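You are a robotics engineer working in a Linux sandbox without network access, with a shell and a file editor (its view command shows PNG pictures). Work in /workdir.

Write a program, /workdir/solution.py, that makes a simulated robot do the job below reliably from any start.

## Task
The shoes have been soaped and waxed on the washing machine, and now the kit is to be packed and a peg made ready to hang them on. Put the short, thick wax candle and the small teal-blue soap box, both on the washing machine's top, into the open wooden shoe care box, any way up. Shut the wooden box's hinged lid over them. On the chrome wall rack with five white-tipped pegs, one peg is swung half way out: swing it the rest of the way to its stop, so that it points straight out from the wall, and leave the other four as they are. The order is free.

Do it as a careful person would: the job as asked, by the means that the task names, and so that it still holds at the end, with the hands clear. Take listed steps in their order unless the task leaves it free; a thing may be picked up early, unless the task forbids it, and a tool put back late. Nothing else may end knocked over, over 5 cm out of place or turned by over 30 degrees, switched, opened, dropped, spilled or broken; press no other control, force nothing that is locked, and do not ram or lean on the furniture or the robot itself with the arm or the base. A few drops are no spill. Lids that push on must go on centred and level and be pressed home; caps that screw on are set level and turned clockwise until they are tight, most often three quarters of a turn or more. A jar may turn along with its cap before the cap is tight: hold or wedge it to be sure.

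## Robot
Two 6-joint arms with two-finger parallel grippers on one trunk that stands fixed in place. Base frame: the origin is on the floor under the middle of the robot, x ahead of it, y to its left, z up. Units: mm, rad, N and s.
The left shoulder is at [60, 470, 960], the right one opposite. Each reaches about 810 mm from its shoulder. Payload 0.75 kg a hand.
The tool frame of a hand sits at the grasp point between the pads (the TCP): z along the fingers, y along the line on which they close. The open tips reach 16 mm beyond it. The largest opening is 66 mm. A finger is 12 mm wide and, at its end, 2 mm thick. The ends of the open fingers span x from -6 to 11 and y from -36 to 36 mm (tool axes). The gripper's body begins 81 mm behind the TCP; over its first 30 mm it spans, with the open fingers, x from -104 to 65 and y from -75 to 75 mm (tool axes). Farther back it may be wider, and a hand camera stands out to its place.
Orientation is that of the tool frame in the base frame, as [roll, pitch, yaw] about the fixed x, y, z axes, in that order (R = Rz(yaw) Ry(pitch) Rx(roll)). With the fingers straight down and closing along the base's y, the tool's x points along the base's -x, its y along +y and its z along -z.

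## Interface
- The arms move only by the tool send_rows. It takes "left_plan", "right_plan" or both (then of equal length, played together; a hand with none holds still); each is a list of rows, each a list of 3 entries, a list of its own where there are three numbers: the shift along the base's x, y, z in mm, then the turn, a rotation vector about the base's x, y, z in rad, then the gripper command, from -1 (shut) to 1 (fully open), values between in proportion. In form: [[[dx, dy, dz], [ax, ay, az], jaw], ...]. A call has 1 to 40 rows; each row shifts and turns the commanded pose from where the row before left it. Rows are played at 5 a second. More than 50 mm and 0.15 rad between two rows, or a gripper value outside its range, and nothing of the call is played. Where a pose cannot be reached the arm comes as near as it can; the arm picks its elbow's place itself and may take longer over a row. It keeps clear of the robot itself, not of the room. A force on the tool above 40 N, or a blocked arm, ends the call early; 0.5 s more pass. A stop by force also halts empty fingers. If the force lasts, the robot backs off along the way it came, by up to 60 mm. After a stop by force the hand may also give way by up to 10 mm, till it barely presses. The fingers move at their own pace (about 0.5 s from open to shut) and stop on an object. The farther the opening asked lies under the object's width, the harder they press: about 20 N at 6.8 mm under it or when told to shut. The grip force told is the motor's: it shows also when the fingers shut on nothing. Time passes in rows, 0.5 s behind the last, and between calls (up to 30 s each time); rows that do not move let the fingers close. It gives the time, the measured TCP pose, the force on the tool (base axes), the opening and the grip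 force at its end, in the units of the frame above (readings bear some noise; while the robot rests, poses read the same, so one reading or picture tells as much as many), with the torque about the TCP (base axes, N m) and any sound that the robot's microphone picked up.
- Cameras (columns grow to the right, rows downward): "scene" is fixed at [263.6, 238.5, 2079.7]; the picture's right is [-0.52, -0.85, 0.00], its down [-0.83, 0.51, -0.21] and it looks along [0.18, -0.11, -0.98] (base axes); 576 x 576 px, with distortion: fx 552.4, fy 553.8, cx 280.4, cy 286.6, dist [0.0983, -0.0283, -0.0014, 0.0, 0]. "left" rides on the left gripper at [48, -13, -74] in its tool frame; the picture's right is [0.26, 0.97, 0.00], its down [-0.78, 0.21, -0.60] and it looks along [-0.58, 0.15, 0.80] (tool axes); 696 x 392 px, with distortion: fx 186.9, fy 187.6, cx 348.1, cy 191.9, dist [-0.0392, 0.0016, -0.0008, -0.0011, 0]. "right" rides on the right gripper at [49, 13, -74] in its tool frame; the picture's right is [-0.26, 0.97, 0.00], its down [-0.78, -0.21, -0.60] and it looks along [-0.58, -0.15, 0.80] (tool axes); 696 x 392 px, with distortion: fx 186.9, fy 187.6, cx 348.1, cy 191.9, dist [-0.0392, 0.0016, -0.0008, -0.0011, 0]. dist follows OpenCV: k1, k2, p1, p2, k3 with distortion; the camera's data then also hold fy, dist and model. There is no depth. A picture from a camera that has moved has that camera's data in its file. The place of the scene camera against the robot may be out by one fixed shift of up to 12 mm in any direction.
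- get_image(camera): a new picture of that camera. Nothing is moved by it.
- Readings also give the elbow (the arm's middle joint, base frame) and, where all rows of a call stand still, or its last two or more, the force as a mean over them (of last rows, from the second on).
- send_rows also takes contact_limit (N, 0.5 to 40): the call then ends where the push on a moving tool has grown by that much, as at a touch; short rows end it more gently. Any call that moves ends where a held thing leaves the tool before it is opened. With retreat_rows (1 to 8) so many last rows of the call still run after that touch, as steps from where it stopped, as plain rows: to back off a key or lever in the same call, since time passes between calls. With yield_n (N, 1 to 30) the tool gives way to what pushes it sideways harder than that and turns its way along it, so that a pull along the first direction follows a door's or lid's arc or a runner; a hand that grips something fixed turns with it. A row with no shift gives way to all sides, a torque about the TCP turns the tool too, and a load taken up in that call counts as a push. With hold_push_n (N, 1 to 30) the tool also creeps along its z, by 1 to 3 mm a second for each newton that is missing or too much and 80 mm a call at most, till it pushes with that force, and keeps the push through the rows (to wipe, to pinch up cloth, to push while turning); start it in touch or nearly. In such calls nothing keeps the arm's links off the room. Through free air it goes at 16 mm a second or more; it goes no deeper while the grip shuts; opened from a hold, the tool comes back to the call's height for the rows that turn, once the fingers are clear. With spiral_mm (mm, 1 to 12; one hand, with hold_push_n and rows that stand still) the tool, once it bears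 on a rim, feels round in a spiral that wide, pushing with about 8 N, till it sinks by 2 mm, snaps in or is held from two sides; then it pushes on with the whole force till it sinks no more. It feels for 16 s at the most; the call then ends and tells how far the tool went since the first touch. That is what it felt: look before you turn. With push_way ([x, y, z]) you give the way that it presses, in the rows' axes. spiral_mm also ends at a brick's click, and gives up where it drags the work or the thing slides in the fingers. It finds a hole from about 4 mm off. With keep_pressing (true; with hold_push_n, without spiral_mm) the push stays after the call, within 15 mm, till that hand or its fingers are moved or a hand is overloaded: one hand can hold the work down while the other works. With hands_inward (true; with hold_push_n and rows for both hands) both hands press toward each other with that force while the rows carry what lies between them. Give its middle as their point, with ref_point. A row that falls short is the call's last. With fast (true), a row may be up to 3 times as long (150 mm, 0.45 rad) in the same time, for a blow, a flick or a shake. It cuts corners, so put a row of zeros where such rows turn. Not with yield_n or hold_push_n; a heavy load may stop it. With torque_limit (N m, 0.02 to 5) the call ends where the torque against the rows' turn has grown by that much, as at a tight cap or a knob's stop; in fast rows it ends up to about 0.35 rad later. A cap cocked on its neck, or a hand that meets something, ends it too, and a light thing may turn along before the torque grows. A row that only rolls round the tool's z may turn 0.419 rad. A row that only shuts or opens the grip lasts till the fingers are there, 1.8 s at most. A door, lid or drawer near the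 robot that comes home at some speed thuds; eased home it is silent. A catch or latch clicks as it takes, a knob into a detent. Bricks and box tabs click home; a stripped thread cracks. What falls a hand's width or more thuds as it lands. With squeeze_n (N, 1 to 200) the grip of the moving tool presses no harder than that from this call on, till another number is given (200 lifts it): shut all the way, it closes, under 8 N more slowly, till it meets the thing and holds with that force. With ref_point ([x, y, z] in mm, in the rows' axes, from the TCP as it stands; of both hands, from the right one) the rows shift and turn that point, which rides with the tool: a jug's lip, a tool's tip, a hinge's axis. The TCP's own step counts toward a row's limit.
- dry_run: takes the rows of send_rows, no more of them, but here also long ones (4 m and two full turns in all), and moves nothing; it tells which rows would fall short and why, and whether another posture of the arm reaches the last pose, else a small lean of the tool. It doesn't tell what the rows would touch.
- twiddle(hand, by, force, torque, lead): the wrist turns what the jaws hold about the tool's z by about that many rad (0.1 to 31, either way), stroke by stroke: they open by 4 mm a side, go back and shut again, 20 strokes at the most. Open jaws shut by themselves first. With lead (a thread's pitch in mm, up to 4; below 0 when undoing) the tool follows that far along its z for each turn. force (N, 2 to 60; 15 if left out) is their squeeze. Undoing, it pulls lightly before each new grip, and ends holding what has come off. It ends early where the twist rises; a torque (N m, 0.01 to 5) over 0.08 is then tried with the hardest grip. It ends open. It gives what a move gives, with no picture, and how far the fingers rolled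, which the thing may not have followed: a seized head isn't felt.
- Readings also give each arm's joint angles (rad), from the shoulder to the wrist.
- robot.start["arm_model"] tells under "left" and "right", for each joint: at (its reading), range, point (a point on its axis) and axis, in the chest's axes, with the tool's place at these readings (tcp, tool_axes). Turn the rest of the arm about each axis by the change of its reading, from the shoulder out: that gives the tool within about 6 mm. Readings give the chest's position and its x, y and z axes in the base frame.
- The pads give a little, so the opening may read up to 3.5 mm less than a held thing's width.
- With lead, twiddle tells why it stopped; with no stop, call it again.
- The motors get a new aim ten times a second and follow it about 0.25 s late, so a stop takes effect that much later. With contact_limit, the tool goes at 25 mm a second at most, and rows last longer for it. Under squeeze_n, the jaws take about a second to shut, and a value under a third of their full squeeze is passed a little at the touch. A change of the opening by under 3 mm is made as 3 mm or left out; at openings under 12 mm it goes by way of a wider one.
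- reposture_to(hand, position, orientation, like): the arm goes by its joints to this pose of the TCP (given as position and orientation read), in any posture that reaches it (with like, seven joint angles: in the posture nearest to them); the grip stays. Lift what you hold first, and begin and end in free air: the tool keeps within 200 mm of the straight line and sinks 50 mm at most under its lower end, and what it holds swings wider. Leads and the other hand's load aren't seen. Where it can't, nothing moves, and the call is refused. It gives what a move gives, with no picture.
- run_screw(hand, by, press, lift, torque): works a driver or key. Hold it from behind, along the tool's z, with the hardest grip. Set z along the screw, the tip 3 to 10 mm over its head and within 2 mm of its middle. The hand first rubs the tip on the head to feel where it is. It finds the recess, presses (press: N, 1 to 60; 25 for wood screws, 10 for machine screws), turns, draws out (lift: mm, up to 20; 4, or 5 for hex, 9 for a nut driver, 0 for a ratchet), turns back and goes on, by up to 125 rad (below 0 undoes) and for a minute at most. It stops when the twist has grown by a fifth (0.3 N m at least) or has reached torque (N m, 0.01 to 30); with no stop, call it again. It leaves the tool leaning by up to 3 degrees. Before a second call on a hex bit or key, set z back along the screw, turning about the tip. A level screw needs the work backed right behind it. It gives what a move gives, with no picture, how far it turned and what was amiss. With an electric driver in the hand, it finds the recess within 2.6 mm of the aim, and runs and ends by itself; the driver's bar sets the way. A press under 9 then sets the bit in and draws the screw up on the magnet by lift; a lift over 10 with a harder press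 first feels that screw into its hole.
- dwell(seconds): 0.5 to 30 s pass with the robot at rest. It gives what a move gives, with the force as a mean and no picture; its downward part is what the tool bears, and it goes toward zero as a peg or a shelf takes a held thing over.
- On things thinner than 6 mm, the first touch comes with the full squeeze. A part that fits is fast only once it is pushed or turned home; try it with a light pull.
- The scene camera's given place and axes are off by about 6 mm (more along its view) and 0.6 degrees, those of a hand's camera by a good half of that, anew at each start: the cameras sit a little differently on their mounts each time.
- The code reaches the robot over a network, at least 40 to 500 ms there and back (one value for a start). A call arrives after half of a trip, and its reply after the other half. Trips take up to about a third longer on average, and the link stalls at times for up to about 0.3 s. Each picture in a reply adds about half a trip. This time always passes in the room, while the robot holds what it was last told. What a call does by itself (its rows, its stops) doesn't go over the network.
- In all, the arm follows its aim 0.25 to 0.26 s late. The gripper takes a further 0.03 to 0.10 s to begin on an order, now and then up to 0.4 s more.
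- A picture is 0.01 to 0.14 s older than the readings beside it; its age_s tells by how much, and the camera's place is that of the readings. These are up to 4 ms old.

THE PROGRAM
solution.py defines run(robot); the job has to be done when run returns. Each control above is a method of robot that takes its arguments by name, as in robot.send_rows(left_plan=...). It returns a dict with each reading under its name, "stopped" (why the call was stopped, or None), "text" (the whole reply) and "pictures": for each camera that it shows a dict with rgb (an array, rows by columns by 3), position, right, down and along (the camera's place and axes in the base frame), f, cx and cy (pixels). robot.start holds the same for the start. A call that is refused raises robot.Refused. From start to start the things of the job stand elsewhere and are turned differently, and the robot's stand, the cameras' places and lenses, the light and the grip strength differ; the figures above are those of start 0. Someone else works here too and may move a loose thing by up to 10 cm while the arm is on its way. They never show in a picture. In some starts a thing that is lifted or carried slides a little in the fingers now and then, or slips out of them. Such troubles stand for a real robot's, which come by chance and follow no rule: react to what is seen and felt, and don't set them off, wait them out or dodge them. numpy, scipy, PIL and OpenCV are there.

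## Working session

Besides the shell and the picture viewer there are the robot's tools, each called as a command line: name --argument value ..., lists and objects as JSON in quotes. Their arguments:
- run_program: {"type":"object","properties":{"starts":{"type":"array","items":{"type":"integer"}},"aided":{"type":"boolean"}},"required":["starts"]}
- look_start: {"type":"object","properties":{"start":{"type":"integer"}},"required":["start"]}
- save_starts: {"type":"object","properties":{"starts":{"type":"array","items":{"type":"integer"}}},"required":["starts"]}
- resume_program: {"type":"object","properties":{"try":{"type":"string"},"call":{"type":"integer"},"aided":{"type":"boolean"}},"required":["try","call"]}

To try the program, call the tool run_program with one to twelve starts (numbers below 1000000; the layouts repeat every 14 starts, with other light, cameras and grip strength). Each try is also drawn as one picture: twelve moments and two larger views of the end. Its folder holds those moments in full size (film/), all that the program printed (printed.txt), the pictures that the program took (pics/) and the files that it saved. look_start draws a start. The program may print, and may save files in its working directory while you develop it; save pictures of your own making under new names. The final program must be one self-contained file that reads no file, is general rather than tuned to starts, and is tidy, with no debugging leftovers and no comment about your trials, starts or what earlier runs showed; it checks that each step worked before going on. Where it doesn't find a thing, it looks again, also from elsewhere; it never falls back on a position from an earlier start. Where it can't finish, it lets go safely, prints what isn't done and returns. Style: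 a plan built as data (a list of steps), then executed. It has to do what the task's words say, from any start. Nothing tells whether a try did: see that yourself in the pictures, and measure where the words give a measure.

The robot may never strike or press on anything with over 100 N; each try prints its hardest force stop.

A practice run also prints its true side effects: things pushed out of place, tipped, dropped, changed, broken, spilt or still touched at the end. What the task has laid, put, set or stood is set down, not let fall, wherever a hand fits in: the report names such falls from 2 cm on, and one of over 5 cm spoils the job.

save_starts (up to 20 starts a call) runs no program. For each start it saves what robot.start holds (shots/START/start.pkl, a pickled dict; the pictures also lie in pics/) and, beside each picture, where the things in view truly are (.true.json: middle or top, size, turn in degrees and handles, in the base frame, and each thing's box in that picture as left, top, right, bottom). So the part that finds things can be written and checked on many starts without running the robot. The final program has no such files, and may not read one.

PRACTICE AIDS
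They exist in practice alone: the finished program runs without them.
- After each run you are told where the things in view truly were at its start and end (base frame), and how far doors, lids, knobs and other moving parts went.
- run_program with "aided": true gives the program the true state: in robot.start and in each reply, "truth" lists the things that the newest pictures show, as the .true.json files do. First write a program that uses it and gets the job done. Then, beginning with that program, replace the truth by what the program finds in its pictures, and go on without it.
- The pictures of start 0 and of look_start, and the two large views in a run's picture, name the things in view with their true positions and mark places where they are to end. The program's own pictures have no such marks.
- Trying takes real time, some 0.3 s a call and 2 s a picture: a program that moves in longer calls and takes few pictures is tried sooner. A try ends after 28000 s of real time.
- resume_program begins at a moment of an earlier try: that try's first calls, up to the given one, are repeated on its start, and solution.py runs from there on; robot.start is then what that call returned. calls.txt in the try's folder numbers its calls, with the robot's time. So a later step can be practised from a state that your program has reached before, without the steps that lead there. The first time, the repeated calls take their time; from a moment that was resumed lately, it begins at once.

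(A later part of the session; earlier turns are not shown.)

```bash
cd /workdir/dev; cat p6_job.py p9_debug.py; cat tr.sh ed.py replay.py
```

```text
# ---------------------------------------------------------------- the job

THINGS = ("soap", "candle")
# High poses from which the left hand overlooks the work: x, y, z, yaw and lean. The right hand's mirror them.
LOOKOUTS = [(320, 350, 1215, -35, 25), (300, 260, 1240, -15, 40), (400, 330, 1160, -90, 0), (360, 220, 1190, -30, 5),
            (380, 400, 1080, 0, 0), (490, 380, 1130, -90, 10), (390, 120, 1170, 60, 25), (330, 470, 1100, -60, 0)]
LID_SHUT, PEG_HOME = 4 * DEG, 2 * DEG  # how near to their stops they must be seen


class Job:
    """The steps of the job. Each one checks its own result and raises Trouble if that is not as it should be."""

    def __init__(self, robot):
        self.robot, self.world = robot, World()
        self.arms = {side: Arm(robot, self.world, side) for side in ("left", "right")}
        self.arm = self.arms["left"]
        self.seen, self.taken_from, self.swing_sense = set(), None, None

    # ---- looking

    def shoot(self, camera, picture=None):
        view = View(camera, picture or self.robot.get_image(camera=camera)["pictures"][camera])
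        if camera == "scene":
            bodies = [body for arm in self.arms.values() for body in arm.link_bodies(arm.joints)
                      + arm.finger_bodies(arm.pose, arm.width, FINGER_SHADES) + arm.held_bodies(arm.pose, arm.held)]
            return Shot(view, None, None, lambda world: bodies)
        arm = self.arms[camera]
        tool, width, held = view.given.times(arm.given_mount.inverse()), arm.width, arm.held

        def shades(world):
            pose = world.true_pose(camera, tool)
            return arm.finger_bodies(pose, width, FINGER_SHADES) + arm.held_bodies(pose, held)

        return Shot(view, arm.mount, tool, shades)

    def look(self, camera=None, sought=None, picture=None):
        shot = self.shoot(camera or self.arm.side, picture)
        loose = [name for name in THINGS if not (self.arm.held and self.arm.held.name == name)]
        self.seen = self.world.observe(shot, ["box"] + loose * bool(self.world["lid"] > 60 * DEG), sought)
        return shot

    def sees(self, name, camera=None):
        self.look(camera, sought=name)
        return name in self.seen

    def lookouts(self):
        """Take the hand to one lookout after another."""
        arm = self.arm
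        for x, y, z, yaw, lean in LOOKOUTS:
            pose = arm.leaned(Pose(np.array([x, -arm.sense * y, z], float), rz(-arm.sense * yaw * DEG) @ FINGERS_DOWN),
                              lean * DEG)
            q = arm.raised(pose, z)
            if q is not None and arm.room_at(q, FULL_OPENING, arm.held) >= ROOMY:
                arm.travel(arm.pose_at(q))
                yield

    def locate(self, name):
        """Look for a thing from here, from above and from the lookouts. Tells whether it was found."""
        return (self.sees(name) or self.sees(name, "scene")
                or any(self.sees(name) for _ in self.lookouts()) or self.sees(name, "scene"))

    def find_box(self):
        if not self.world.known:
            self.look("scene", picture=self.robot.start["pictures"]["scene"])
        if "box" in self.world.known:
            self.use(min(self.arms.values(), key=lambda arm: length(arm.shoulder - self.world.pose("box").p)))
        require(self.locate("box"), "the wooden box is nowhere to be seen")

    def find_peg(self):
        overview, shots = self.look("scene"), [self.look()]
        for _ in self.lookouts():
            shots.append(self.look())
            if len(shots) > 3:
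                overview = self.look("scene")
            if self.world.find_peg([overview] + shots[-3:]):
                self.swing_sense = -np.sign(self.world["peg"][3])
                return
        raise Trouble("no peg is seen to stand away from the wall")

    # ---- packing

    def pack(self, name):
        require(not self.arm.held or self.arm.held.name == name, "the hand is not free")
        if not self.arm.held:
            require(name in self.seen or self.locate(name), f"the {name} is nowhere to be seen")
            if self.is_packed(name):
                return
            self.pick(name)
        self.stow(name)
        self.locate(name)
        require(self.is_packed(name), f"the {name} is not in the box")

    def is_packed(self, name):
        return name in self.world.known and self.world.over_box(self.world.pose(name).p)

    def pick(self, name):
        arm, world = self.arm, self.world

        def tool(distance):
            return world.pose(name).times(grasp.tool).backed(distance)

        def in_line(distance):
            miss = arm.pose.to(tool(distance))
            return length(miss[:3]) < 28 and length(miss[3:]) < 12 * DEG

        for _ in range(4):
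            grasp = plan_grasp(arm, name)
            planned_room = grasp_room(arm, grasp, SNUG)
            hover = next((d for d in (80, 110, 150, 190, 230) if arm.room(tool(d), grasp.opening) >= ROOMY), 80)
            arm.travel(tool(hover), grasp.opening)
            require(self.locate(name), f"the {name} is nowhere to be seen")
            if self.is_packed(name):
                raise Trouble(f"the {name} is in the box already")
            if in_line(hover) and grasp_room(arm, grasp, SNUG) > max(planned_room - 3, 0):
                break
        else:
            raise Trouble(f"the {name} does not stay where it was seen")
        for distance in [80] * (hover > 120) + [40]:
            arm.settle(tool(hover), 6)
            arm.slide(tool(distance))
            require(self.sees(name) and in_line(distance), f"the {name} is no longer under the hand")
            hover = distance
        arm.settle(tool(hover), 3)
        arm.slide(tool(0), 12)
        require(arm.settle(tool(0), 2.5) < 7, f"the hand does not get down over the {name}")
        self.look()
        require(length(arm.pose.p - tool(0).p) < 12, f"the {name} is no longer between the fingers")
        self.taken_from = tool(0)
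        arm.set_opening(0)
        require(grasp.widths[0] < arm.width < grasp.widths[1], f"the fingers did not close on the {name}")
        arm.held = grasp.held
        world.known.discard(name)
        arm.slide(self.taken_from.backed(80), 15)

    def stow(self, name):
        arm, world = self.arm, self.world
        opening = min(arm.width + RELEASE_SLACK + 2, FULL_OPENING)
        leave_room = not any(map(self.is_packed, THINGS))

        def tool(distance):
            return world.pose("box").times(spot).backed(distance)

        for _ in range(4):
            spot = plan_spot(arm, opening, leave_room)
            planned_room = spot_room(arm, spot, opening)
            arm.travel(tool(SPOT_HOVER))
            require(any([self.sees("box", "scene"), self.sees("box")]) or self.locate("box"), "the wooden box is not seen")
            miss = arm.pose.to(tool(SPOT_HOVER))
            if length(miss[:3]) < 28 and length(miss[3:]) < 12 * DEG and spot_room(arm, spot, opening) > max(planned_room - 4, 0):
                break
        else:
            raise Trouble("the wooden box does not stay where it was seen")
        arm.settle(tool(SPOT_HOVER), 4)
        arm.slide(tool(40))
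        arm.settle(tool(40), 3)
        self.set_down(tool(0), opening)
        arm.slide(tool(SPOT_HOVER))

    def set_down(self, tool, opening):
        """Lower the held thing till it stands, and let go of it."""
        arm, world = self.arm, self.world
        name = arm.held.name
        arm.play([tool], 10)
        require(arm.pose.p[2] - tool.p[2] < 22, f"the {name} does not go all the way down")
        thing, rest = arm.pose.times(arm.held.pose), world.rests[name]
        arm.held = None
        arm.set_opening(opening)
        world.plant(name, np.r_[thing.p[:2], bearing((thing.R @ rest.T)[:, 0]), BOX_FLOOR * world.over_box(thing.p)], rest)

    # ---- the lid

    def shut_lid(self):
        arm, world = self.arm, self.world
        require("box" in self.seen or self.locate("box"), "the wooden box is not seen")
        poses = plan_lid(arm)
        arm.travel(poses[0], 0)
        arm.settle(poses[0], 5)
        if not arm.play(poses[1:], 14):
            arm.creep(poses[-1].shifted(-depth * UP) for depth in np.arange(1, 25) * CREEP_STEP)
        arm.aim = arm.read
        _, across, up = world.lid_at(0).local(arm.pose.carry(FINGERTIP))
        pressed_to = np.arctan2(up - LID_THICKNESS, -across)
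        world.plant("lid", np.clip(pressed_to, 0, world["lid"]))
        arm.slide(arm.pose.backed(70))
        arm.set_opening(FULL_OPENING)
        require(any(world.find_lid(self.shoot(arm.side)) for _ in self.lookouts()), "the lid is not seen")
        require(max(pressed_to, world["lid"]) < LID_SHUT, "the lid is not shut")

    # ---- the peg

    def swing_peg(self):
        require(not self.arm.held, "the hand is not free")
        short, stuck = self.peg_shortfall(), False
        for _ in self.arms:
            if short > PEG_HOME and not stuck:
                plans = [(arm, *plan_swing(arm, self.swing_sense)) for arm in self.arms.values()]
                arm, style, span = max(plans, key=lambda plan: plan[2])
                require(span > PEG_HOME, "neither hand can swing the peg any farther")
                self.use(arm)
                self.take_peg(style)
                held_up = self.carry_peg(style, span)
                self.leave_peg()
                before, short = short, self.peg_shortfall()
                stuck = held_up and before - PEG_HOME < short < PEG_STOP + PEG_HOME
        require(short <= PEG_HOME or stuck, "the peg is not at its stop")

    def peg_shortfall(self):
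        """By how much the peg is seen to be short of its stop."""
        if not self.world.measure_peg(self.shoot("scene")):
            self.park()
            require(self.world.measure_peg(self.shoot("scene")), "the peg is not seen")
        return PEG_STOP - self.swing_sense * self.world["peg"][3]

    def take_peg(self, style):
        arm, world, sightings = self.arm, self.world, 0
        arm.travel(peg_grasp(arm, style).backed(PEG_HOVER))
        for distance in (0.6 * PEG_HOVER, 0.25 * PEG_HOVER, 0):
            sightings += world.follow_peg(self.shoot(arm.side), [4 if sightings else 15] * 3) is not None
            require(arm.solve(peg_grasp(arm, style)) is not None, "the peg is out of reach")
            arm.slide(peg_grasp(arm, style).backed(distance))
            arm.settle(peg_grasp(arm, style).backed(distance), 4)
        arm.set_opening(0)
        if not PEG_RADIUS < arm.width < 3 * TIP_RADIUS:
            self.leave_peg()
            raise Trouble("the fingers did not close on the peg")

    def carry_peg(self, style, span):
        """Swing the gripped peg: briskly till it is nearly straight, then step by step. Tells whether it was held up."""
        arm, world, sense = self.arm, self.world, self.swing_sense
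        pivot = world.pose("peg").carry([PEG_LENGTH, 0, 0])
        start = arm.pose.carry(PAD) - pivot
        brisk, step = np.clip(-sense * world["peg"][3] - PEG_HOME, 0, span), CREEP_STEP / PEG_LENGTH
        held_up = (arm.play([peg_grasp(arm, style, sense * angle) for angle in np.linspace(0, brisk, 20)], 14)
                   or arm.creep([peg_grasp(arm, style, sense * angle) for angle in np.arange(brisk + step, span, step)]))
        world.swing_peg(bearing(rz(-bearing(start)) @ (arm.pose.carry(PAD) - pivot)))
        return bool(held_up)

    def leave_peg(self):
        """Open and draw off along the rod, where a touch would not turn it; a little upwards, as the arm sags."""
        arm, peg = self.arm, self.world.pose("peg")
        arm.set_opening(FULL_OPENING)
        here = arm.pose.shifted(UP * (peg.p[2] - arm.pose.p[2] + 6))
        for distance in (20, 45, 95):
            arm.aim = arm.read
            arm.slide(here.shifted(-distance * peg.R[:, 0]))

    # ---- the hands

    def use(self, arm):
        if arm is not self.arm:
            self.park()
            self.arm = arm

    def park(self):
        arm = self.arm
        self.let_go()
        if length(arm.read.p - arm.home.p) > 30:
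            arm.travel(self.world.true_pose(arm.side, arm.home))
        require(arm.room_at(arm.joints) >= ROOMY, "the hand is not clear")

    def let_go(self):
        """Put a held thing back where it was taken from."""
        arm = self.arm
        if arm.held:
            arm.travel(self.taken_from.backed(80))
            arm.settle(self.taken_from.backed(80), 4)
            self.set_down(self.taken_from, FULL_OPENING)
            arm.slide(self.taken_from.backed(80))

    def recover(self):
        """After trouble: open an empty hand and draw it back."""
        self.seen = set()
        if not self.arm.held:
            self.arm.set_opening(min(max(self.arm.opening, self.arm.width + 16), FULL_OPENING))
        self.arm.withdraw()

    def attempt(self, action, *arguments):
        try:
            action(self, *arguments)
            return True
        except (Trouble, self.robot.Refused) as trouble:
            print(f"Trouble: {trouble}.")
            return False


Step = namedtuple("Step", "name goal action arguments needs attempts")

PLAN = [
    Step("box found", "find the wooden box", Job.find_box, (), (), 2),
    Step("peg found", "find the peg that is half way out", Job.find_peg, (), (), 2),
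    Step("soap packed", "put the soap box into the wooden box", Job.pack, ("soap",), ("box found",), 6),
    Step("candle packed", "put the candle into the wooden box", Job.pack, ("candle",), ("box found",), 6),
    Step("lid shut", "shut the lid", Job.shut_lid, (), ("soap packed", "candle packed"), 3),
    Step("peg out", "swing the peg out to its stop", Job.swing_peg, (), ("peg found",), 3),
    Step("hands clear", "take the hands clear", Job.park, (), (), 3),
]


def run(robot):
    job, done = Job(robot), set()
    for step in PLAN:
        for _ in range(step.attempts * done.issuperset(step.needs)):
            if job.attempt(step.action, *step.arguments):
                done.add(step.name)
                break
            job.attempt(Job.recover)
        job.attempt(Job.let_go)
    left_undone = [step.goal for step in PLAN if step.name not in done]
    print("Not done: " + "; ".join(left_undone) + "." if left_undone else "All done.")


# ---------------------------------------------------------------- DEBUG
import pickle as _pickle, time as _time, traceback as _tb
np.set_printoptions(precision=1, suppress=True, linewidth=200)
_LOG, _SHOTS, _TRUTH, _MOVES = open("trace.txt", "w"), [], {}, []
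_NAMES = {"soap": "laundry soap box", "candle": "pillar candle", "box": "shoe care box"}
_T0 = _time.process_time()
def _say(*a): print(*a, file=_LOG, flush=True)
class _Spy:
    def __init__(s, robot): s.r, s.start, s.Refused, s.n = robot, robot.start, robot.Refused, 0; s.note(robot.start)
    def note(s, r):
        for t in r.get("truth") or []: _TRUTH[t["name"]] = t
    def send_rows(s, **k):
        s.n += 1; s.last = s.r.send_rows(**k); _MOVES.append((s.n, k, {a: b for a, b in s.last.items() if a not in ('pictures', 'truth')})); return s.last
    def get_image(s, **k):
        s.n += 1; r = s.r.get_image(**k); s.note(r); s.pic = r["pictures"][k["camera"]]; return r
_send = Arm.send
def _send2(self, rows, aim, **o):
    import sys
    f, who = sys._getframe(1), []
    while f and len(who) < 4:
        if f.f_code.co_name not in ("play", "follow", "slide", "attempt", "run", "_run2") and f.f_code.co_filename == __file__: who.append(f.f_code.co_name)
        f = f.f_back
    st = _send(self, rows, aim, **o); r = self.robot.last; m = aim.to(self.read)
    extra = [l for l in r["text"].split("\n") if l and not l.startswith(("left", "right", "chest", "t:"))]
    _say(self.robot.n, f"t{r['t']:.0f}", self.side[0], "<".join(who[:2]), len(rows), self.pose.p.round(0), "lag", m[:3], m[3:] / DEG, "F", np.array(r[self.side + "_force"]).round(0), "w", self.width, st or "", *extra)
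    return st
Arm.send = _send2
_shoot = Job.shoot
def _shoot2(self, camera, picture=None):
    shot = _shoot(self, camera, picture)
    arm = self.arms.get(camera)
    _SHOTS.append(dict(n=self.robot.n, camera=camera, picture=picture or self.robot.pic, world=self.world.clone(), mount=shot.mount, tool=shot.tool, shades=shot.shades(self.world), truth=dict(_TRUTH)))
    return shot
Job.shoot = _shoot2
_look = Job.look
def _look2(self, *a, **k):
    shot = _look(self, *a, **k); w = self.world; s = ""
    _SHOTS[-1]["after"] = w.clone()
    for n in ("box",) + THINGS:
        if n in w.known:
            s += f" {n}{'+' if n in self.seen else '-'}{w.clone().fit(shot, n, (3,)):.2f}"
            s += f"{w[n][:2] - _TRUTH[_NAMES[n]]['centre'][:2]}" if _NAMES[n] in _TRUTH else f"{w[n][:2].round(0)}"
            if n != "box" and w.rests[n][2, 2] < 0.5: s += "LYING"
    _say(self.robot.n, "LOOK", shot.view.camera, f"top{w['top']:.0f} lid{w['lid'] / DEG:.0f}" + s, f"cpu{_time.process_time() - _T0:.0f}")
    return shot
Job.look = _look2
def _wrap(cls, name, show):
    f = getattr(cls, name)
    def g(self, *a, **k):
        r = f(self, *a, **k); _say("  ", name, show(self, r)); return r
    setattr(cls, name, g)
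_wrap(World, "measure_peg", lambda s, r: (r, s["peg"][:3], round(s["peg"][3] / DEG, 1), round(getattr(s, "dbg", -1), 2), _TRUTH.get("second towel arm", {}).get("now")))
_wrap(Job, "find_peg", lambda s, r: (s.world["peg"][:3], round(s.world["peg"][3] / DEG, 1)))
_wrap(Job, "carry_peg", lambda s, r: (r, s.world["peg"][:3], round(s.world["peg"][3] / DEG, 1)))
_wrap(World, "follow_peg", lambda s, r: r)
_wrap(World, "find_lid", lambda s, r: (r, round(s["lid"] / DEG, 1)))
_attempt = Job.attempt
def _attempt2(self, action, *a):
    r = _attempt(self, action, *a)
    if not r: _say("TROUBLE in", action.__name__, a); print("  at call", self.robot.n)
    return r
Job.attempt = _attempt2
_run = run
def run(robot):
    try: _run(_Spy(robot))
    finally:
        for s in _SHOTS:
            for k in ("world", "after"):
                if k in s: s[k] = s[k].__dict__
            for k in ("mount", "tool"): s[k] = s[k] and tuple(s[k])
            s["shades"] = [(b.name, b.shape.corners, tuple(b.pose)) for b in s["shades"]]
            s["picture"] = {k: v for k, v in s["picture"].items()}
        _pickle.dump(({a: b for a, b in robot.start.items() if a not in ("pictures", "truth")}, _MOVES), open("moves.pkl", "wb"))
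        _pickle.dump(_SHOTS, open("shots.pkl", "wb"))
#!/bin/sh
# tr.sh RUN FROM TO
awk -v a=$2 -v b=$3 '{ if ($1 ~ /^[0-9]+$/) n=$1; if (n>=a && n<=b) print }' /workdir/runs/$1*/trace.txt | sed 's/  */ /g; s/\[ /[/g; s/ \]/]/g; s/\.\([] ]\)/\1/g; s/stops so far.*//; s/np.float64//g; s/array//g' | cut -c1-190
def sub(f,a,b):
    s=open(f).read(); assert s.count(a)==1,(f,a,s.count(a)); open(f,'w').write(s.replace(a,b))
def between(f,a,b,new):
    s=open(f).read(); assert s.count(a)==1,(f,a,s.count(a)); i=s.index(a); j=s.index(b,i) if b else len(s); open(f,'w').write(s[:i]+new+s[j:])
exec(''.join(open('/workdir/dev/'+f).read() for f in ['p1_geometry.py','p2_vision.py','p3_world.py','p4_arm.py','p5_plans.py']))
import pickle,sys,glob
from mont import mont
np.set_printoptions(precision=1,suppress=True,linewidth=200)
def W(d):
    w=World(); w.__dict__.update(copy.deepcopy(d)); return w
def load(run):
    run=glob.glob(f'/workdir/runs/{run}*')[0]; return pickle.load(open(run+'/shots.pkl','rb'))
def shot_of(s):
    w=W(s['world']); cam=s['camera']; B=[Body(n,Shape(c,50),Pose(*p)) for n,c,p in s['shades']]
    if cam=='scene': return Shot(View(cam,s['picture']),None,None,lambda w:B),w
    tool=Pose(*s['tool']); inv=w.true_pose(cam,tool).inverse(); L=[Body(b.name,b.shape,inv.times(b.pose)) for b in B]
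    return Shot(View(cam,s['picture']),Pose(*s['mount']),tool,lambda w:[Body(b.name,b.shape,w.true_pose(cam,tool).times(b.pose)) for b in L]),w
def paint(s,shot,worlds):
    im=np.ascontiguousarray((255*(np.asarray(s['picture']['rgb'])[:,:,::-1]/255.)**0.75).astype(np.uint8))
    for w,col in zip(worlds,[(0,0,255),(0,255,0)]):
        for n in('box','soap','candle'):
            if n in w.known:
                for p in w.outline(shot,n)[2]: cv2.circle(im,tuple(p.round().astype(int)),1,col,-1)
        if 'peg' in w.known:
            for p in shot.view.project(w.eye(shot),w.pose('peg').carry([[d,0,0] for d in range(0,351,35)])): cv2.circle(im,tuple(p.round().astype(int)),2,col,1)
    cv2.putText(im,f"{s['n']} {s['camera']}",(4,im.shape[0]-6),0,0.6,(0,255,255),1)
    return im
if __name__=='__main__':
    S=load(sys.argv[1]); ims=[]
    for s in S:
        if str(s['n']) in sys.argv[2:]:
            shot,w=shot_of(s); im=paint(s,shot,[w]+([W(s['after'])] if 'after' in s else []))
            ims.append(im if im.shape[0]<400 else cv2.resize(im,(392,392),interpolation=cv2.INTER_AREA))
    mont(ims,cols=2)
```

run_program --starts '[26,27,28,31,32,36,37,39]' --aided true

```text
start 26: the program ran to its end; ended at 180 s after 125 calls; force stops 1, the hardest at 40 N; side effects: none; picture: runs/010_start26/film.png
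truly, at the start (base frame, mm): pillar candle middle [302.0, 402.0, 875.0], turned 97.0 degrees; shoe care box middle [397.0, 226.0, 910.0], turned -165.0 degrees; laundry soap box middle [392.0, 388.0, 880.0], turned 164.0 degrees; shoe care box lid middle [421.0, 134.0, 1046.0], turned to 100.0 degrees (shut 0.0, open 100.0); second towel arm middle [704.0, 56.0, 1165.0], turned to 45.0 degrees (shut 0.0, open 95.0); floor rag middle [420.0, 549.0, 862.0], its own corners [[423.0, 576.0, 853.0], [490.0, 458.0, 853.0], [287.0, 563.0, 855.0], [466.0, 669.0, 856.0]], 55% lying open; water heater knob middle [630.0, -310.0, 1230.0], turned to 0.0 degrees (shut 0.0, open 130.0); washing machine program dial middle [256.0, 435.0, 776.0], turned to 0.0 degrees (shut 0.0, open 315.0); washing machine soap drawer middle [347.0, 616.0, 770.0], slid to 0.0 (shut 0.0, open 200.0); washing powder bag middle [664.0, 580.0, 955.0], turned -90.0 degrees
truly, at the end (base frame, mm): shoe care box middle [397.0, 226.0, 910.0], turned -165.0 degrees; shoe care box lid middle [397.0, 227.0, 974.0], turned to -0.0 degrees (shut 0.0, open 100.0); second towel arm middle [661.0, -63.0, 1165.0], turned to 95.0 degrees (shut 0.0, open 95.0); floor rag middle [420.0, 549.0, 862.0], its own corners [[423.0, 576.0, 853.0], [490.0, 458.0, 853.0], [287.0, 563.0, 855.0], [466.0, 669.0, 856.0]], 55% lying open; water heater knob middle [630.0, -310.0, 1230.0], turned to 0.0 degrees (shut 0.0, open 130.0); washing machine program dial middle [256.0, 435.0, 776.0], turned to 0.0 degrees (shut 0.0, open 315.0); washing machine soap drawer middle [347.0, 616.0, 770.0], slid to 0.0 (shut 0.0, open 200.0)
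truly, parts that move: shoe care box lid turns from 0 (shut) to 100 (open) degrees: 100 at the start, -0 to 100 on the way, -0 at the end; second towel arm turns from 0 (shut) to 95 (open) degrees: 45 at the start, 44.9 to 95 on the way, 95 at the end; water heater knob turns from 0 (shut) to 130 (open) degrees: 0 at the start, 0 to 0 on the way, 0 at the end; washing machine program dial turns from 0 (shut) to 315 (open) degrees: 0 at the start, 0 to 0 on the way, 0 at the end; washing machine soap drawer slides from 0 (shut) to 200 (open) mm: 0 at the start, 0 to 0 on the way, 0 at the end; washing machine start button slides from 0 (shut) to 2 (open) mm: -0 at the start, -0 to -0 on the way, -0 at the end; lowest towel arm turns from 0 (shut) to 95 (open) degrees: 0 at the start, 0 to 0 on the way, 0 at the end; middle towel arm turns from 0 (shut) to 95 (open) degrees: 0 at the start, 0 to 0 on the way, 0 at the end
All done.

start 27: the program ran to its end; ended at 177 s after 118 calls; force stops 1, the hardest at 40 N; side effects: none; picture: runs/010_start27/film.png
truly, at the start (base frame, mm): pillar candle middle [312.0, 346.0, 875.0], turned 57.0 degrees; shoe care box middle [385.0, 220.0, 910.0], turned 180.0 degrees; laundry soap box middle [428.0, 340.0, 880.0], turned 4.0 degrees; shoe care box lid middle [385.0, 125.0, 1046.0], turned to 100.0 degrees (shut 0.0, open 100.0); second towel arm middle [704.0, 56.0, 1165.0], turned to 45.0 degrees (shut 0.0, open 95.0); floor rag middle [420.0, 549.0, 862.0], its own corners [[423.0, 576.0, 853.0], [490.0, 458.0, 853.0], [287.0, 563.0, 855.0], [466.0, 669.0, 856.0]], 55% lying open; water heater knob middle [630.0, -310.0, 1230.0], turned to 0.0 degrees (shut 0.0, open 130.0); washing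 machine program dial middle [256.0, 435.0, 776.0], turned to 0.0 degrees (shut 0.0, open 315.0); washing machine soap drawer middle [347.0, 616.0, 770.0], slid to 0.0 (shut 0.0, open 200.0); washing powder bag middle [665.0, 580.0, 955.0], turned -90.0 degrees
truly, at the end (base frame, mm): shoe care box middle [385.0, 220.0, 910.0], turned 180.0 degrees; shoe care box lid middle [385.0, 221.0, 974.0], turned to -0.0 degrees (shut 0.0, open 100.0); second towel arm middle [661.0, -63.0, 1165.0], turned to 95.0 degrees (shut 0.0, open 95.0); floor rag middle [420.0, 549.0, 862.0], its own corners [[423.0, 576.0, 853.0], [490.0, 458.0, 853.0], [287.0, 563.0, 855.0], [466.0, 669.0, 856.0]], 55% lying open; water heater knob middle [630.0, -310.0, 1230.0], turned to 0.0 degrees (shut 0.0, open 130.0); washing machine program dial middle [256.0, 435.0, 776.0], turned to 0.0 degrees (shut 0.0, open 315.0)
truly, parts that move: shoe care box lid turns from 0 (shut) to 100 (open) degrees: 100 at the start, -0 to 100 on the way, -0 at the end; second towel arm turns from 0 (shut) to 95 (open) degrees: 45 at the start, 44.9 to 95 on the way, 95 at the end; water heater knob turns from 0 (shut) to 130 (open) degrees: 0 at the start, 0 to 0 on the way, 0 at the end; washing machine program dial turns from 0 (shut) to 315 (open) degrees: 0 at the start, 0 to 0 on the way, 0 at the end; washing machine soap drawer slides from 0 (shut) to 200 (open) mm: 0 at the start, 0 to 0 on the way, 0 at the end; washing machine start button slides from 0 (shut) to 2 (open) mm: -0 at the start, -0 to -0 on the way, -0 at the end; lowest towel arm turns from 0 (shut) to 95 (open) degrees: 0 at the start, 0 to 0 on the way, 0 at the end; middle towel arm turns from 0 (shut) to 95 (open) degrees: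 0 at the start, 0 to 0 on the way, 0 at the end
All done.

start 28: the program ran to its end; ended at 224 s after 129 calls; force stops 1, the hardest at 40 N; side effects: none; picture: runs/010_start28/film.png
truly, at the start (base frame, mm): pillar candle middle [307.0, 389.0, 875.0], turned 138.0 degrees; shoe care box middle [444.0, 251.0, 910.0], turned 176.0 degrees; laundry soap box middle [402.0, 380.0, 880.0], turned -6.0 degrees; shoe care box lid middle [437.0, 157.0, 1046.0], turned to 100.0 degrees (shut 0.0, open 100.0); second towel arm middle [704.0, 56.0, 1165.0], turned to 45.0 degrees (shut 0.0, open 95.0); floor rag middle [420.0, 549.0, 862.0], its own corners [[423.0, 576.0, 853.0], [490.0, 458.0, 853.0], [287.0, 563.0, 855.0], [466.0, 669.0, 856.0]], 55% lying open; water heater knob middle [630.0, -310.0, 1230.0], turned to 0.0 degrees (shut 0.0, open 130.0); washing machine program dial middle [256.0, 435.0, 776.0], turned to 0.0 degrees (shut 0.0, open 315.0); washing machine soap drawer middle [347.0, 616.0, 770.0], slid to 0.0 (shut 0.0, open 200.0); washing powder bag middle [669.0, 580.0, 955.0], turned -90.0 degrees
truly, at the end (base frame, mm): shoe care box middle [444.0, 251.0, 910.0], turned 176.0 degrees; shoe care box lid middle [444.0, 252.0, 974.0], turned to -0.0 degrees (shut 0.0, open 100.0); second towel arm middle [661.0, -63.0, 1165.0], turned to 95.0 degrees (shut 0.0, open 95.0); floor rag middle [420.0, 549.0, 862.0], its own corners [[423.0, 576.0, 853.0], [490.0, 458.0, 853.0], [287.0, 563.0, 855.0], [466.0, 669.0, 856.0]], 55% lying open; water heater knob middle [630.0, -310.0, 1230.0], turned to 0.0 degrees (shut 0.0, open 130.0); washing machine program dial middle [256.0, 435.0, 776.0], turned to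 0.0 degrees (shut 0.0, open 315.0)
truly, parts that move: shoe care box lid turns from 0 (shut) to 100 (open) degrees: 100 at the start, -0 to 100 on the way, -0 at the end; second towel arm turns from 0 (shut) to 95 (open) degrees: 45 at the start, 45 to 95 on the way, 95 at the end; water heater knob turns from 0 (shut) to 130 (open) degrees: 0 at the start, 0 to 0 on the way, 0 at the end; washing machine program dial turns from 0 (shut) to 315 (open) degrees: 0 at the start, 0 to 0 on the way, 0 at the end; washing machine soap drawer slides from 0 (shut) to 200 (open) mm: 0 at the start, 0 to 0 on the way, 0 at the end; lowest towel arm turns from 0 (shut) to 95 (open) degrees: 0 at the start, 0 to 0 on the way, 0 at the end; middle towel arm turns from 0 (shut) to 95 (open) degrees: 0 at the start, 0 to 0 on the way, 0 at the end; fourth towel arm turns from 0 (shut) to 95 (open) degrees: 0 at the start, 0 to 0 on the way, 0 at the end
All done.

start 31: the program ran to its end; ended at 158 s after 114 calls; force stops 0; side effects: none; picture: runs/010_start31/film.png
truly, at the start (base frame, mm): pillar candle middle [304.0, 297.0, 875.0], turned 128.0 degrees; shoe care box middle [456.0, 153.0, 910.0], turned -7.0 degrees; laundry soap box middle [506.0, 289.0, 880.0], turned -11.0 degrees; shoe care box lid middle [467.0, 247.0, 1046.0], turned to 100.0 degrees (shut 0.0, open 100.0); second towel arm middle [704.0, 6.0, 1165.0], turned to 45.0 degrees (shut 0.0, open 95.0); floor rag middle [420.0, 499.0, 862.0], its own corners [[423.0, 526.0, 853.0], [490.0, 408.0, 853.0], [287.0, 513.0, 855.0], [466.0, 619.0, 856.0]], 55% lying open; water heater knob middle [630.0, -360.0, 1230.0], turned to 0.0 degrees (shut 0.0, open 130.0); washing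 machine program dial middle [256.0, 385.0, 776.0], turned to 0.0 degrees (shut 0.0, open 315.0); washing machine soap drawer middle [347.0, 566.0, 770.0], slid to 0.0 (shut 0.0, open 200.0)
truly, at the end (base frame, mm): pillar candle middle [304.0, 297.0, 875.0], turned 128.0 degrees; shoe care box middle [456.0, 153.0, 910.0], turned -7.0 degrees; laundry soap box middle [489.0, 153.0, 886.0], turned -95.0 degrees; shoe care box lid middle [467.0, 247.0, 1046.0], turned to 100.0 degrees (shut 0.0, open 100.0); second towel arm middle [661.0, -113.0, 1165.0], turned to 95.0 degrees (shut 0.0, open 95.0); floor rag middle [420.0, 499.0, 862.0], its own corners [[423.0, 526.0, 853.0], [490.0, 408.0, 853.0], [287.0, 513.0, 855.0], [466.0, 619.0, 856.0]], 55% lying open; water heater knob middle [630.0, -360.0, 1230.0], turned to 0.0 degrees (shut 0.0, open 130.0); washing machine program dial middle [256.0, 385.0, 776.0], turned to 0.0 degrees (shut 0.0, open 315.0); washing machine soap drawer middle [347.0, 566.0, 770.0], slid to 0.0 (shut 0.0, open 200.0)
truly, parts that move: shoe care box lid turns from 0 (shut) to 100 (open) degrees: 100 at the start, 100 to 100 on the way, 100 at the end; second towel arm turns from 0 (shut) to 95 (open) degrees: 45 at the start, 45 to 95 on the way, 95 at the end; water heater knob turns from 0 (shut) to 130 (open) degrees: 0 at the start, 0 to 0 on the way, 0 at the end; washing machine program dial turns from 0 (shut) to 315 (open) degrees: 0 at the start, 0 to 0 on the way, 0 at the end; washing machine soap drawer slides from 0 (shut) to 200 (open) mm: 0 at the start, 0 to 0 on the way, 0 at the end; spark button slides from 0 (shut) to 3 (open) mm: -0 at the start, -0 to -0 on the way, -0 at the end; washing machine power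 button slides from 0 (shut) to 2 (open) mm: -0 at the start, -0 to -0 on the way, -0 at the end; washing machine start button slides from 0 (shut) to 2 (open) mm: -0 at the start, -0 to -0 on the way, -0 at the end
Trouble: there is no room to take the candle.
  at call 38
Trouble: there is no room to take the candle.
  at call 39
Trouble: there is no room to take the candle.
  at call 40
Trouble: there is no room to take the candle.
  at call 41
Trouble: there is no room to take the candle.
  at call 42
Trouble: there is no room to take the candle.
  at call 43
Not done: put the candle into the wooden box; shut the lid.

start 32: the program ran to its end; ended at 251 s after 143 calls; force stops 0; side effects: none; picture: runs/010_start32/film.png
truly, at the start (base frame, mm): pillar candle middle [299.0, 308.0, 875.0], turned 96.0 degrees; shoe care box middle [507.0, 179.0, 910.0], turned 162.0 degrees; laundry soap box middle [398.0, 325.0, 880.0], turned 0.0 degrees; shoe care box lid middle [478.0, 89.0, 1046.0], turned to 100.0 degrees (shut 0.0, open 100.0); second towel arm middle [704.0, 6.0, 1165.0], turned to 45.0 degrees (shut 0.0, open 95.0); floor rag middle [420.0, 499.0, 862.0], its own corners [[423.0, 526.0, 853.0], [490.0, 408.0, 853.0], [287.0, 513.0, 855.0], [466.0, 619.0, 856.0]], 55% lying open; spark button middle [640.0, -490.0, 1230.0], slid to -0.0 (shut 0.0, open 3.0); water heater knob middle [630.0, -360.0, 1230.0], turned to 0.0 degrees (shut 0.0, open 130.0); washing machine program dial middle [256.0, 385.0, 776.0], turned to 0.0 degrees (shut 0.0, open 315.0); washing machine soap drawer middle [347.0, 566.0, 770.0], slid to 0.0 (shut 0.0, open 200.0); washing powder bag middle [668.0, 530.0, 955.0], turned -90.0 degrees
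truly, at the end (base frame, mm): shoe care box middle [507.0, 179.0, 910.0], turned 162.0 degrees; shoe care box lid middle [507.0, 180.0, 974.0], turned to -0.0 degrees (shut 0.0, open 100.0); second towel arm middle [661.0, -113.0, 1165.0], turned to 95.0 degrees (shut 0.0, open 95.0); floor rag middle [420.0, 499.0, 862.0], its own corners [[423.0, 526.0, 853.0], [490.0, 408.0, 853.0], [287.0, 513.0, 855.0], [466.0, 619.0, 856.0]], 55% lying open; water heater knob middle [630.0, -360.0, 1230.0], turned to 0.0 degrees (shut 0.0, open 130.0); washing machine program dial middle [256.0, 385.0, 776.0], turned to 0.0 degrees (shut 0.0, open 315.0); washing machine soap drawer middle [347.0, 566.0, 770.0], slid to 0.0 (shut 0.0, open 200.0); washing powder bag middle [668.0, 530.0, 955.0], turned -90.0 degrees
truly, parts that move: shoe care box lid turns from 0 (shut) to 100 (open) degrees: 100 at the start, -0 to 100 on the way, -0 at the end; second towel arm turns from 0 (shut) to 95 (open) degrees: 45 at the start, 44.8 to 95 on the way, 95 at the end; spark button slides from 0 (shut) to 3 (open) mm: -0 at the start, -0 to -0 on the way, -0 at the end; water heater knob turns from 0 (shut) to 130 (open) degrees: 0 at the start, 0 to 0 on the way, 0 at the end; washing machine program dial turns from 0 (shut) to 315 (open) degrees: 0 at the start, 0 to 0 on the way, 0 at the end; washing machine soap drawer slides from 0 (shut) to 200 (open) mm: 0 at the start, 0 to 0 on the way, 0 at the end; washing machine power button slides from 0 (shut) to 2 (open) mm: -0 at the start, -0 to -0 on the way, -0 at the end; washing machine start button slides from 0 (shut) to 2 (open) mm: -0 at the start, -0 to -0 on the way, -0 at the end
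All done.

start 36: the program ran to its end; ended at 224 s after 129 calls; force stops 0; side effects: none; picture: runs/010_start36/film.png
truly, at the start (base frame, mm): pillar candle middle [322.0, 374.0, 875.0], turned -180.0 degrees; shoe care box middle [423.0, 229.0, 910.0], turned -16.0 degrees; laundry soap box middle [410.0, 375.0, 880.0], turned 0.0 degrees; shoe care box lid middle [449.0, 320.0, 1046.0], turned to 100.0 degrees (shut 0.0, open 100.0); second towel arm middle [704.0, 56.0, 1165.0], turned to 45.0 degrees (shut 0.0, open 95.0); floor rag middle [420.0, 549.0, 862.0], its own corners [[423.0, 576.0, 853.0], [490.0, 458.0, 853.0], [287.0, 563.0, 855.0], [466.0, 669.0, 856.0]], 55% lying open; spark button middle [640.0, -440.0, 1230.0], slid to -0.0 (shut 0.0, open 3.0); water heater knob middle [630.0, -310.0, 1230.0], turned to 0.0 degrees (shut 0.0, open 130.0); washing machine program dial middle [256.0, 435.0, 776.0], turned to 0.0 degrees (shut 0.0, open 315.0); washing machine soap drawer middle [347.0, 616.0, 770.0], slid to 0.0 (shut 0.0, open 200.0)
truly, at the end (base frame, mm): shoe care box middle [423.0, 229.0, 910.0], turned -16.0 degrees; shoe care box lid middle [423.0, 228.0, 974.0], turned to -0.0 degrees (shut 0.0, open 100.0); second towel arm middle [661.0, -63.0, 1165.0], turned to 95.0 degrees (shut 0.0, open 95.0); spark button middle [640.0, -440.0, 1230.0], slid to -0.0 (shut 0.0, open 3.0); floor rag middle [420.0, 549.0, 862.0], its own corners [[423.0, 576.0, 853.0], [490.0, 458.0, 853.0], [287.0, 563.0, 855.0], [466.0, 669.0, 856.0]], 55% lying open; water heater knob middle [630.0, -310.0, 1230.0], turned to 0.0 degrees (shut 0.0, open 130.0); washing machine program dial middle [256.0, 435.0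, 776.0], turned to 0.0 degrees (shut 0.0, open 315.0); washing machine soap drawer middle [347.0, 616.0, 770.0], slid to 0.0 (shut 0.0, open 200.0)
truly, parts that move: shoe care box lid turns from 0 (shut) to 100 (open) degrees: 100 at the start, -0 to 100 on the way, -0 at the end; second towel arm turns from 0 (shut) to 95 (open) degrees: 45 at the start, 45 to 95 on the way, 95 at the end; spark button slides from 0 (shut) to 3 (open) mm: -0 at the start, -0 to -0 on the way, -0 at the end; water heater knob turns from 0 (shut) to 130 (open) degrees: 0 at the start, 0 to 0 on the way, 0 at the end; washing machine program dial turns from 0 (shut) to 315 (open) degrees: 0 at the start, 0 to 0 on the way, 0 at the end; washing machine soap drawer slides from 0 (shut) to 200 (open) mm: 0 at the start, 0 to 0 on the way, 0 at the end; washing machine start button slides from 0 (shut) to 2 (open) mm: -0 at the start, -0 to -0 on the way, -0 at the end; lowest towel arm turns from 0 (shut) to 95 (open) degrees: 0 at the start, 0 to 0 on the way, 0 at the end
All done.

start 37: the program ran to its end; ended at 193 s after 124 calls; force stops 1, the hardest at 40 N; side effects: none; picture: runs/010_start37/film.png
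truly, at the start (base frame, mm): pillar candle middle [319.0, 322.0, 875.0], turned 22.0 degrees; shoe care box middle [420.0, 186.0, 910.0], turned -180.0 degrees; laundry soap box middle [430.0, 362.0, 880.0], turned -155.0 degrees; shoe care box lid middle [420.0, 91.0, 1046.0], turned to 100.0 degrees (shut 0.0, open 100.0); second towel arm middle [704.0, 56.0, 1165.0], turned to 45.0 degrees (shut 0.0, open 95.0); floor rag middle [420.0, 549.0, 862.0], its own corners [[423.0, 576.0, 853.0], [490.0, 458.0, 853.0], [287.0, 563.0, 855.0], [466.0, 669.0, 856.0]], 55% lying open; spark button middle [640.0, -440.0, 1230.0], slid to -0.0 (shut 0.0, open 3.0); water heater knob middle [630.0, -310.0, 1230.0], turned to 0.0 degrees (shut 0.0, open 130.0); washing machine program dial middle [256.0, 435.0, 776.0], turned to 0.0 degrees (shut 0.0, open 315.0); washing machine soap drawer middle [347.0, 616.0, 770.0], slid to 0.0 (shut 0.0, open 200.0)
truly, at the end (base frame, mm): shoe care box middle [420.0, 186.0, 910.0], turned -180.0 degrees; shoe care box lid middle [420.0, 187.0, 974.0], turned to -0.0 degrees (shut 0.0, open 100.0); second towel arm middle [661.0, -63.0, 1165.0], turned to 95.0 degrees (shut 0.0, open 95.0); spark button middle [640.0, -440.0, 1230.0], slid to -0.0 (shut 0.0, open 3.0); floor rag middle [420.0, 549.0, 862.0], its own corners [[423.0, 576.0, 853.0], [490.0, 458.0, 853.0], [287.0, 563.0, 855.0], [466.0, 669.0, 856.0]], 55% lying open; water heater knob middle [630.0, -310.0, 1230.0], turned to 0.0 degrees (shut 0.0, open 130.0); washing machine program dial middle [256.0, 435.0, 776.0], turned to 0.0 degrees (shut 0.0, open 315.0); washing machine soap drawer middle [347.0, 616.0, 770.0], slid to 0.0 (shut 0.0, open 200.0)
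truly, parts that move: shoe care box lid turns from 0 (shut) to 100 (open) degrees: 100 at the start, -0 to 100 on the way, -0 at the end; second towel arm turns from 0 (shut) to 95 (open) degrees: 45 at the start, 44.9 to 95 on the way, 95 at the end; spark button slides from 0 (shut) to 3 (open) mm: -0 at the start, -0 to -0 on the way, -0 at the end; water heater knob turns from 0 (shut) to 130 (open) degrees: 0 at the start, 0 to 0 on the way, 0 at the end; washing machine program dial turns from 0 (shut) to 315 (open) degrees: 0 at the start, 0 to 0 on the way, 0 at the end; washing machine soap drawer slides from 0 (shut) to 200 (open) mm: 0 at the start, 0 to 0 on the way, 0 at the end; lowest towel arm turns from 0 (shut) to 95 (open) degrees: 0 at the start, 0 to 0 on the way, 0 at the end; middle towel arm turns from 0 (shut) to 95 (open) degrees: 0 at the start, 0 to 0 on the way, 0 at the end
All done.

start 39: the program ran to its end; ended at 204 s after 111 calls; force stops 1, the hardest at 40 N; side effects: none; picture: runs/010_start39/film.png
truly, at the start (base frame, mm): pillar candle middle [342.0, 358.0, 875.0], turned -106.0 degrees; shoe care box middle [406.0, 225.0, 910.0], turned -3.0 degrees; laundry soap box middle [477.0, 387.0, 880.0], turned -24.0 degrees; shoe care box lid middle [412.0, 319.0, 1046.0], turned to 100.0 degrees (shut 0.0, open 100.0); second towel arm middle [704.0, 56.0, 1165.0], turned to 45.0 degrees (shut 0.0, open 95.0); floor rag middle [420.0, 549.0, 862.0], its own corners [[423.0, 576.0, 853.0], [490.0, 458.0, 853.0], [287.0, 563.0, 855.0], [466.0, 669.0, 856.0]], 55% lying open; spark button middle [640.0, -440.0, 1230.0], slid to -0.0 (shut 0.0, open 3.0); water heater knob middle [630.0, -310.0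, 1230.0], turned to 0.0 degrees (shut 0.0, open 130.0); washing machine program dial middle [256.0, 435.0, 776.0], turned to 0.0 degrees (shut 0.0, open 315.0); washing machine soap drawer middle [347.0, 616.0, 770.0], slid to 0.0 (shut 0.0, open 200.0)
truly, at the end (base frame, mm): shoe care box middle [406.0, 225.0, 910.0], turned -3.0 degrees; shoe care box lid middle [406.0, 224.0, 974.0], turned to -0.0 degrees (shut 0.0, open 100.0); second towel arm middle [661.0, -63.0, 1165.0], turned to 95.0 degrees (shut 0.0, open 95.0); floor rag middle [420.0, 549.0, 862.0], its own corners [[423.0, 576.0, 853.0], [490.0, 458.0, 853.0], [287.0, 563.0, 855.0], [466.0, 669.0, 856.0]], 55% lying open; spark button middle [640.0, -440.0, 1230.0], slid to -0.0 (shut 0.0, open 3.0); water heater knob middle [630.0, -310.0, 1230.0], turned to 0.0 degrees (shut 0.0, open 130.0); washing machine program dial middle [256.0, 435.0, 776.0], turned to 0.0 degrees (shut 0.0, open 315.0)
truly, parts that move: shoe care box lid turns from 0 (shut) to 100 (open) degrees: 100 at the start, -0 to 100 on the way, -0 at the end; second towel arm turns from 0 (shut) to 95 (open) degrees: 45 at the start, 45 to 95 on the way, 95 at the end; spark button slides from 0 (shut) to 3 (open) mm: -0 at the start, -0 to -0 on the way, -0 at the end; water heater knob turns from 0 (shut) to 130 (open) degrees: 0 at the start, 0 to 0 on the way, 0 at the end; washing machine program dial turns from 0 (shut) to 315 (open) degrees: 0 at the start, 0 to 0 on the way, 0 at the end; washing machine soap drawer slides from 0 (shut) to 200 (open) mm: 0 at the start, 0 to 0 on the way, 0 at the end; lowest towel arm turns from 0 (shut) to 95 (open) degrees: 0 at the start, 0 to 0 on the way, 0 at the end;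 middle towel arm turns from 0 (shut) to 95 (open) degrees: 0 at the start, 0 to 0 on the way, 0 at the end
All done.
```

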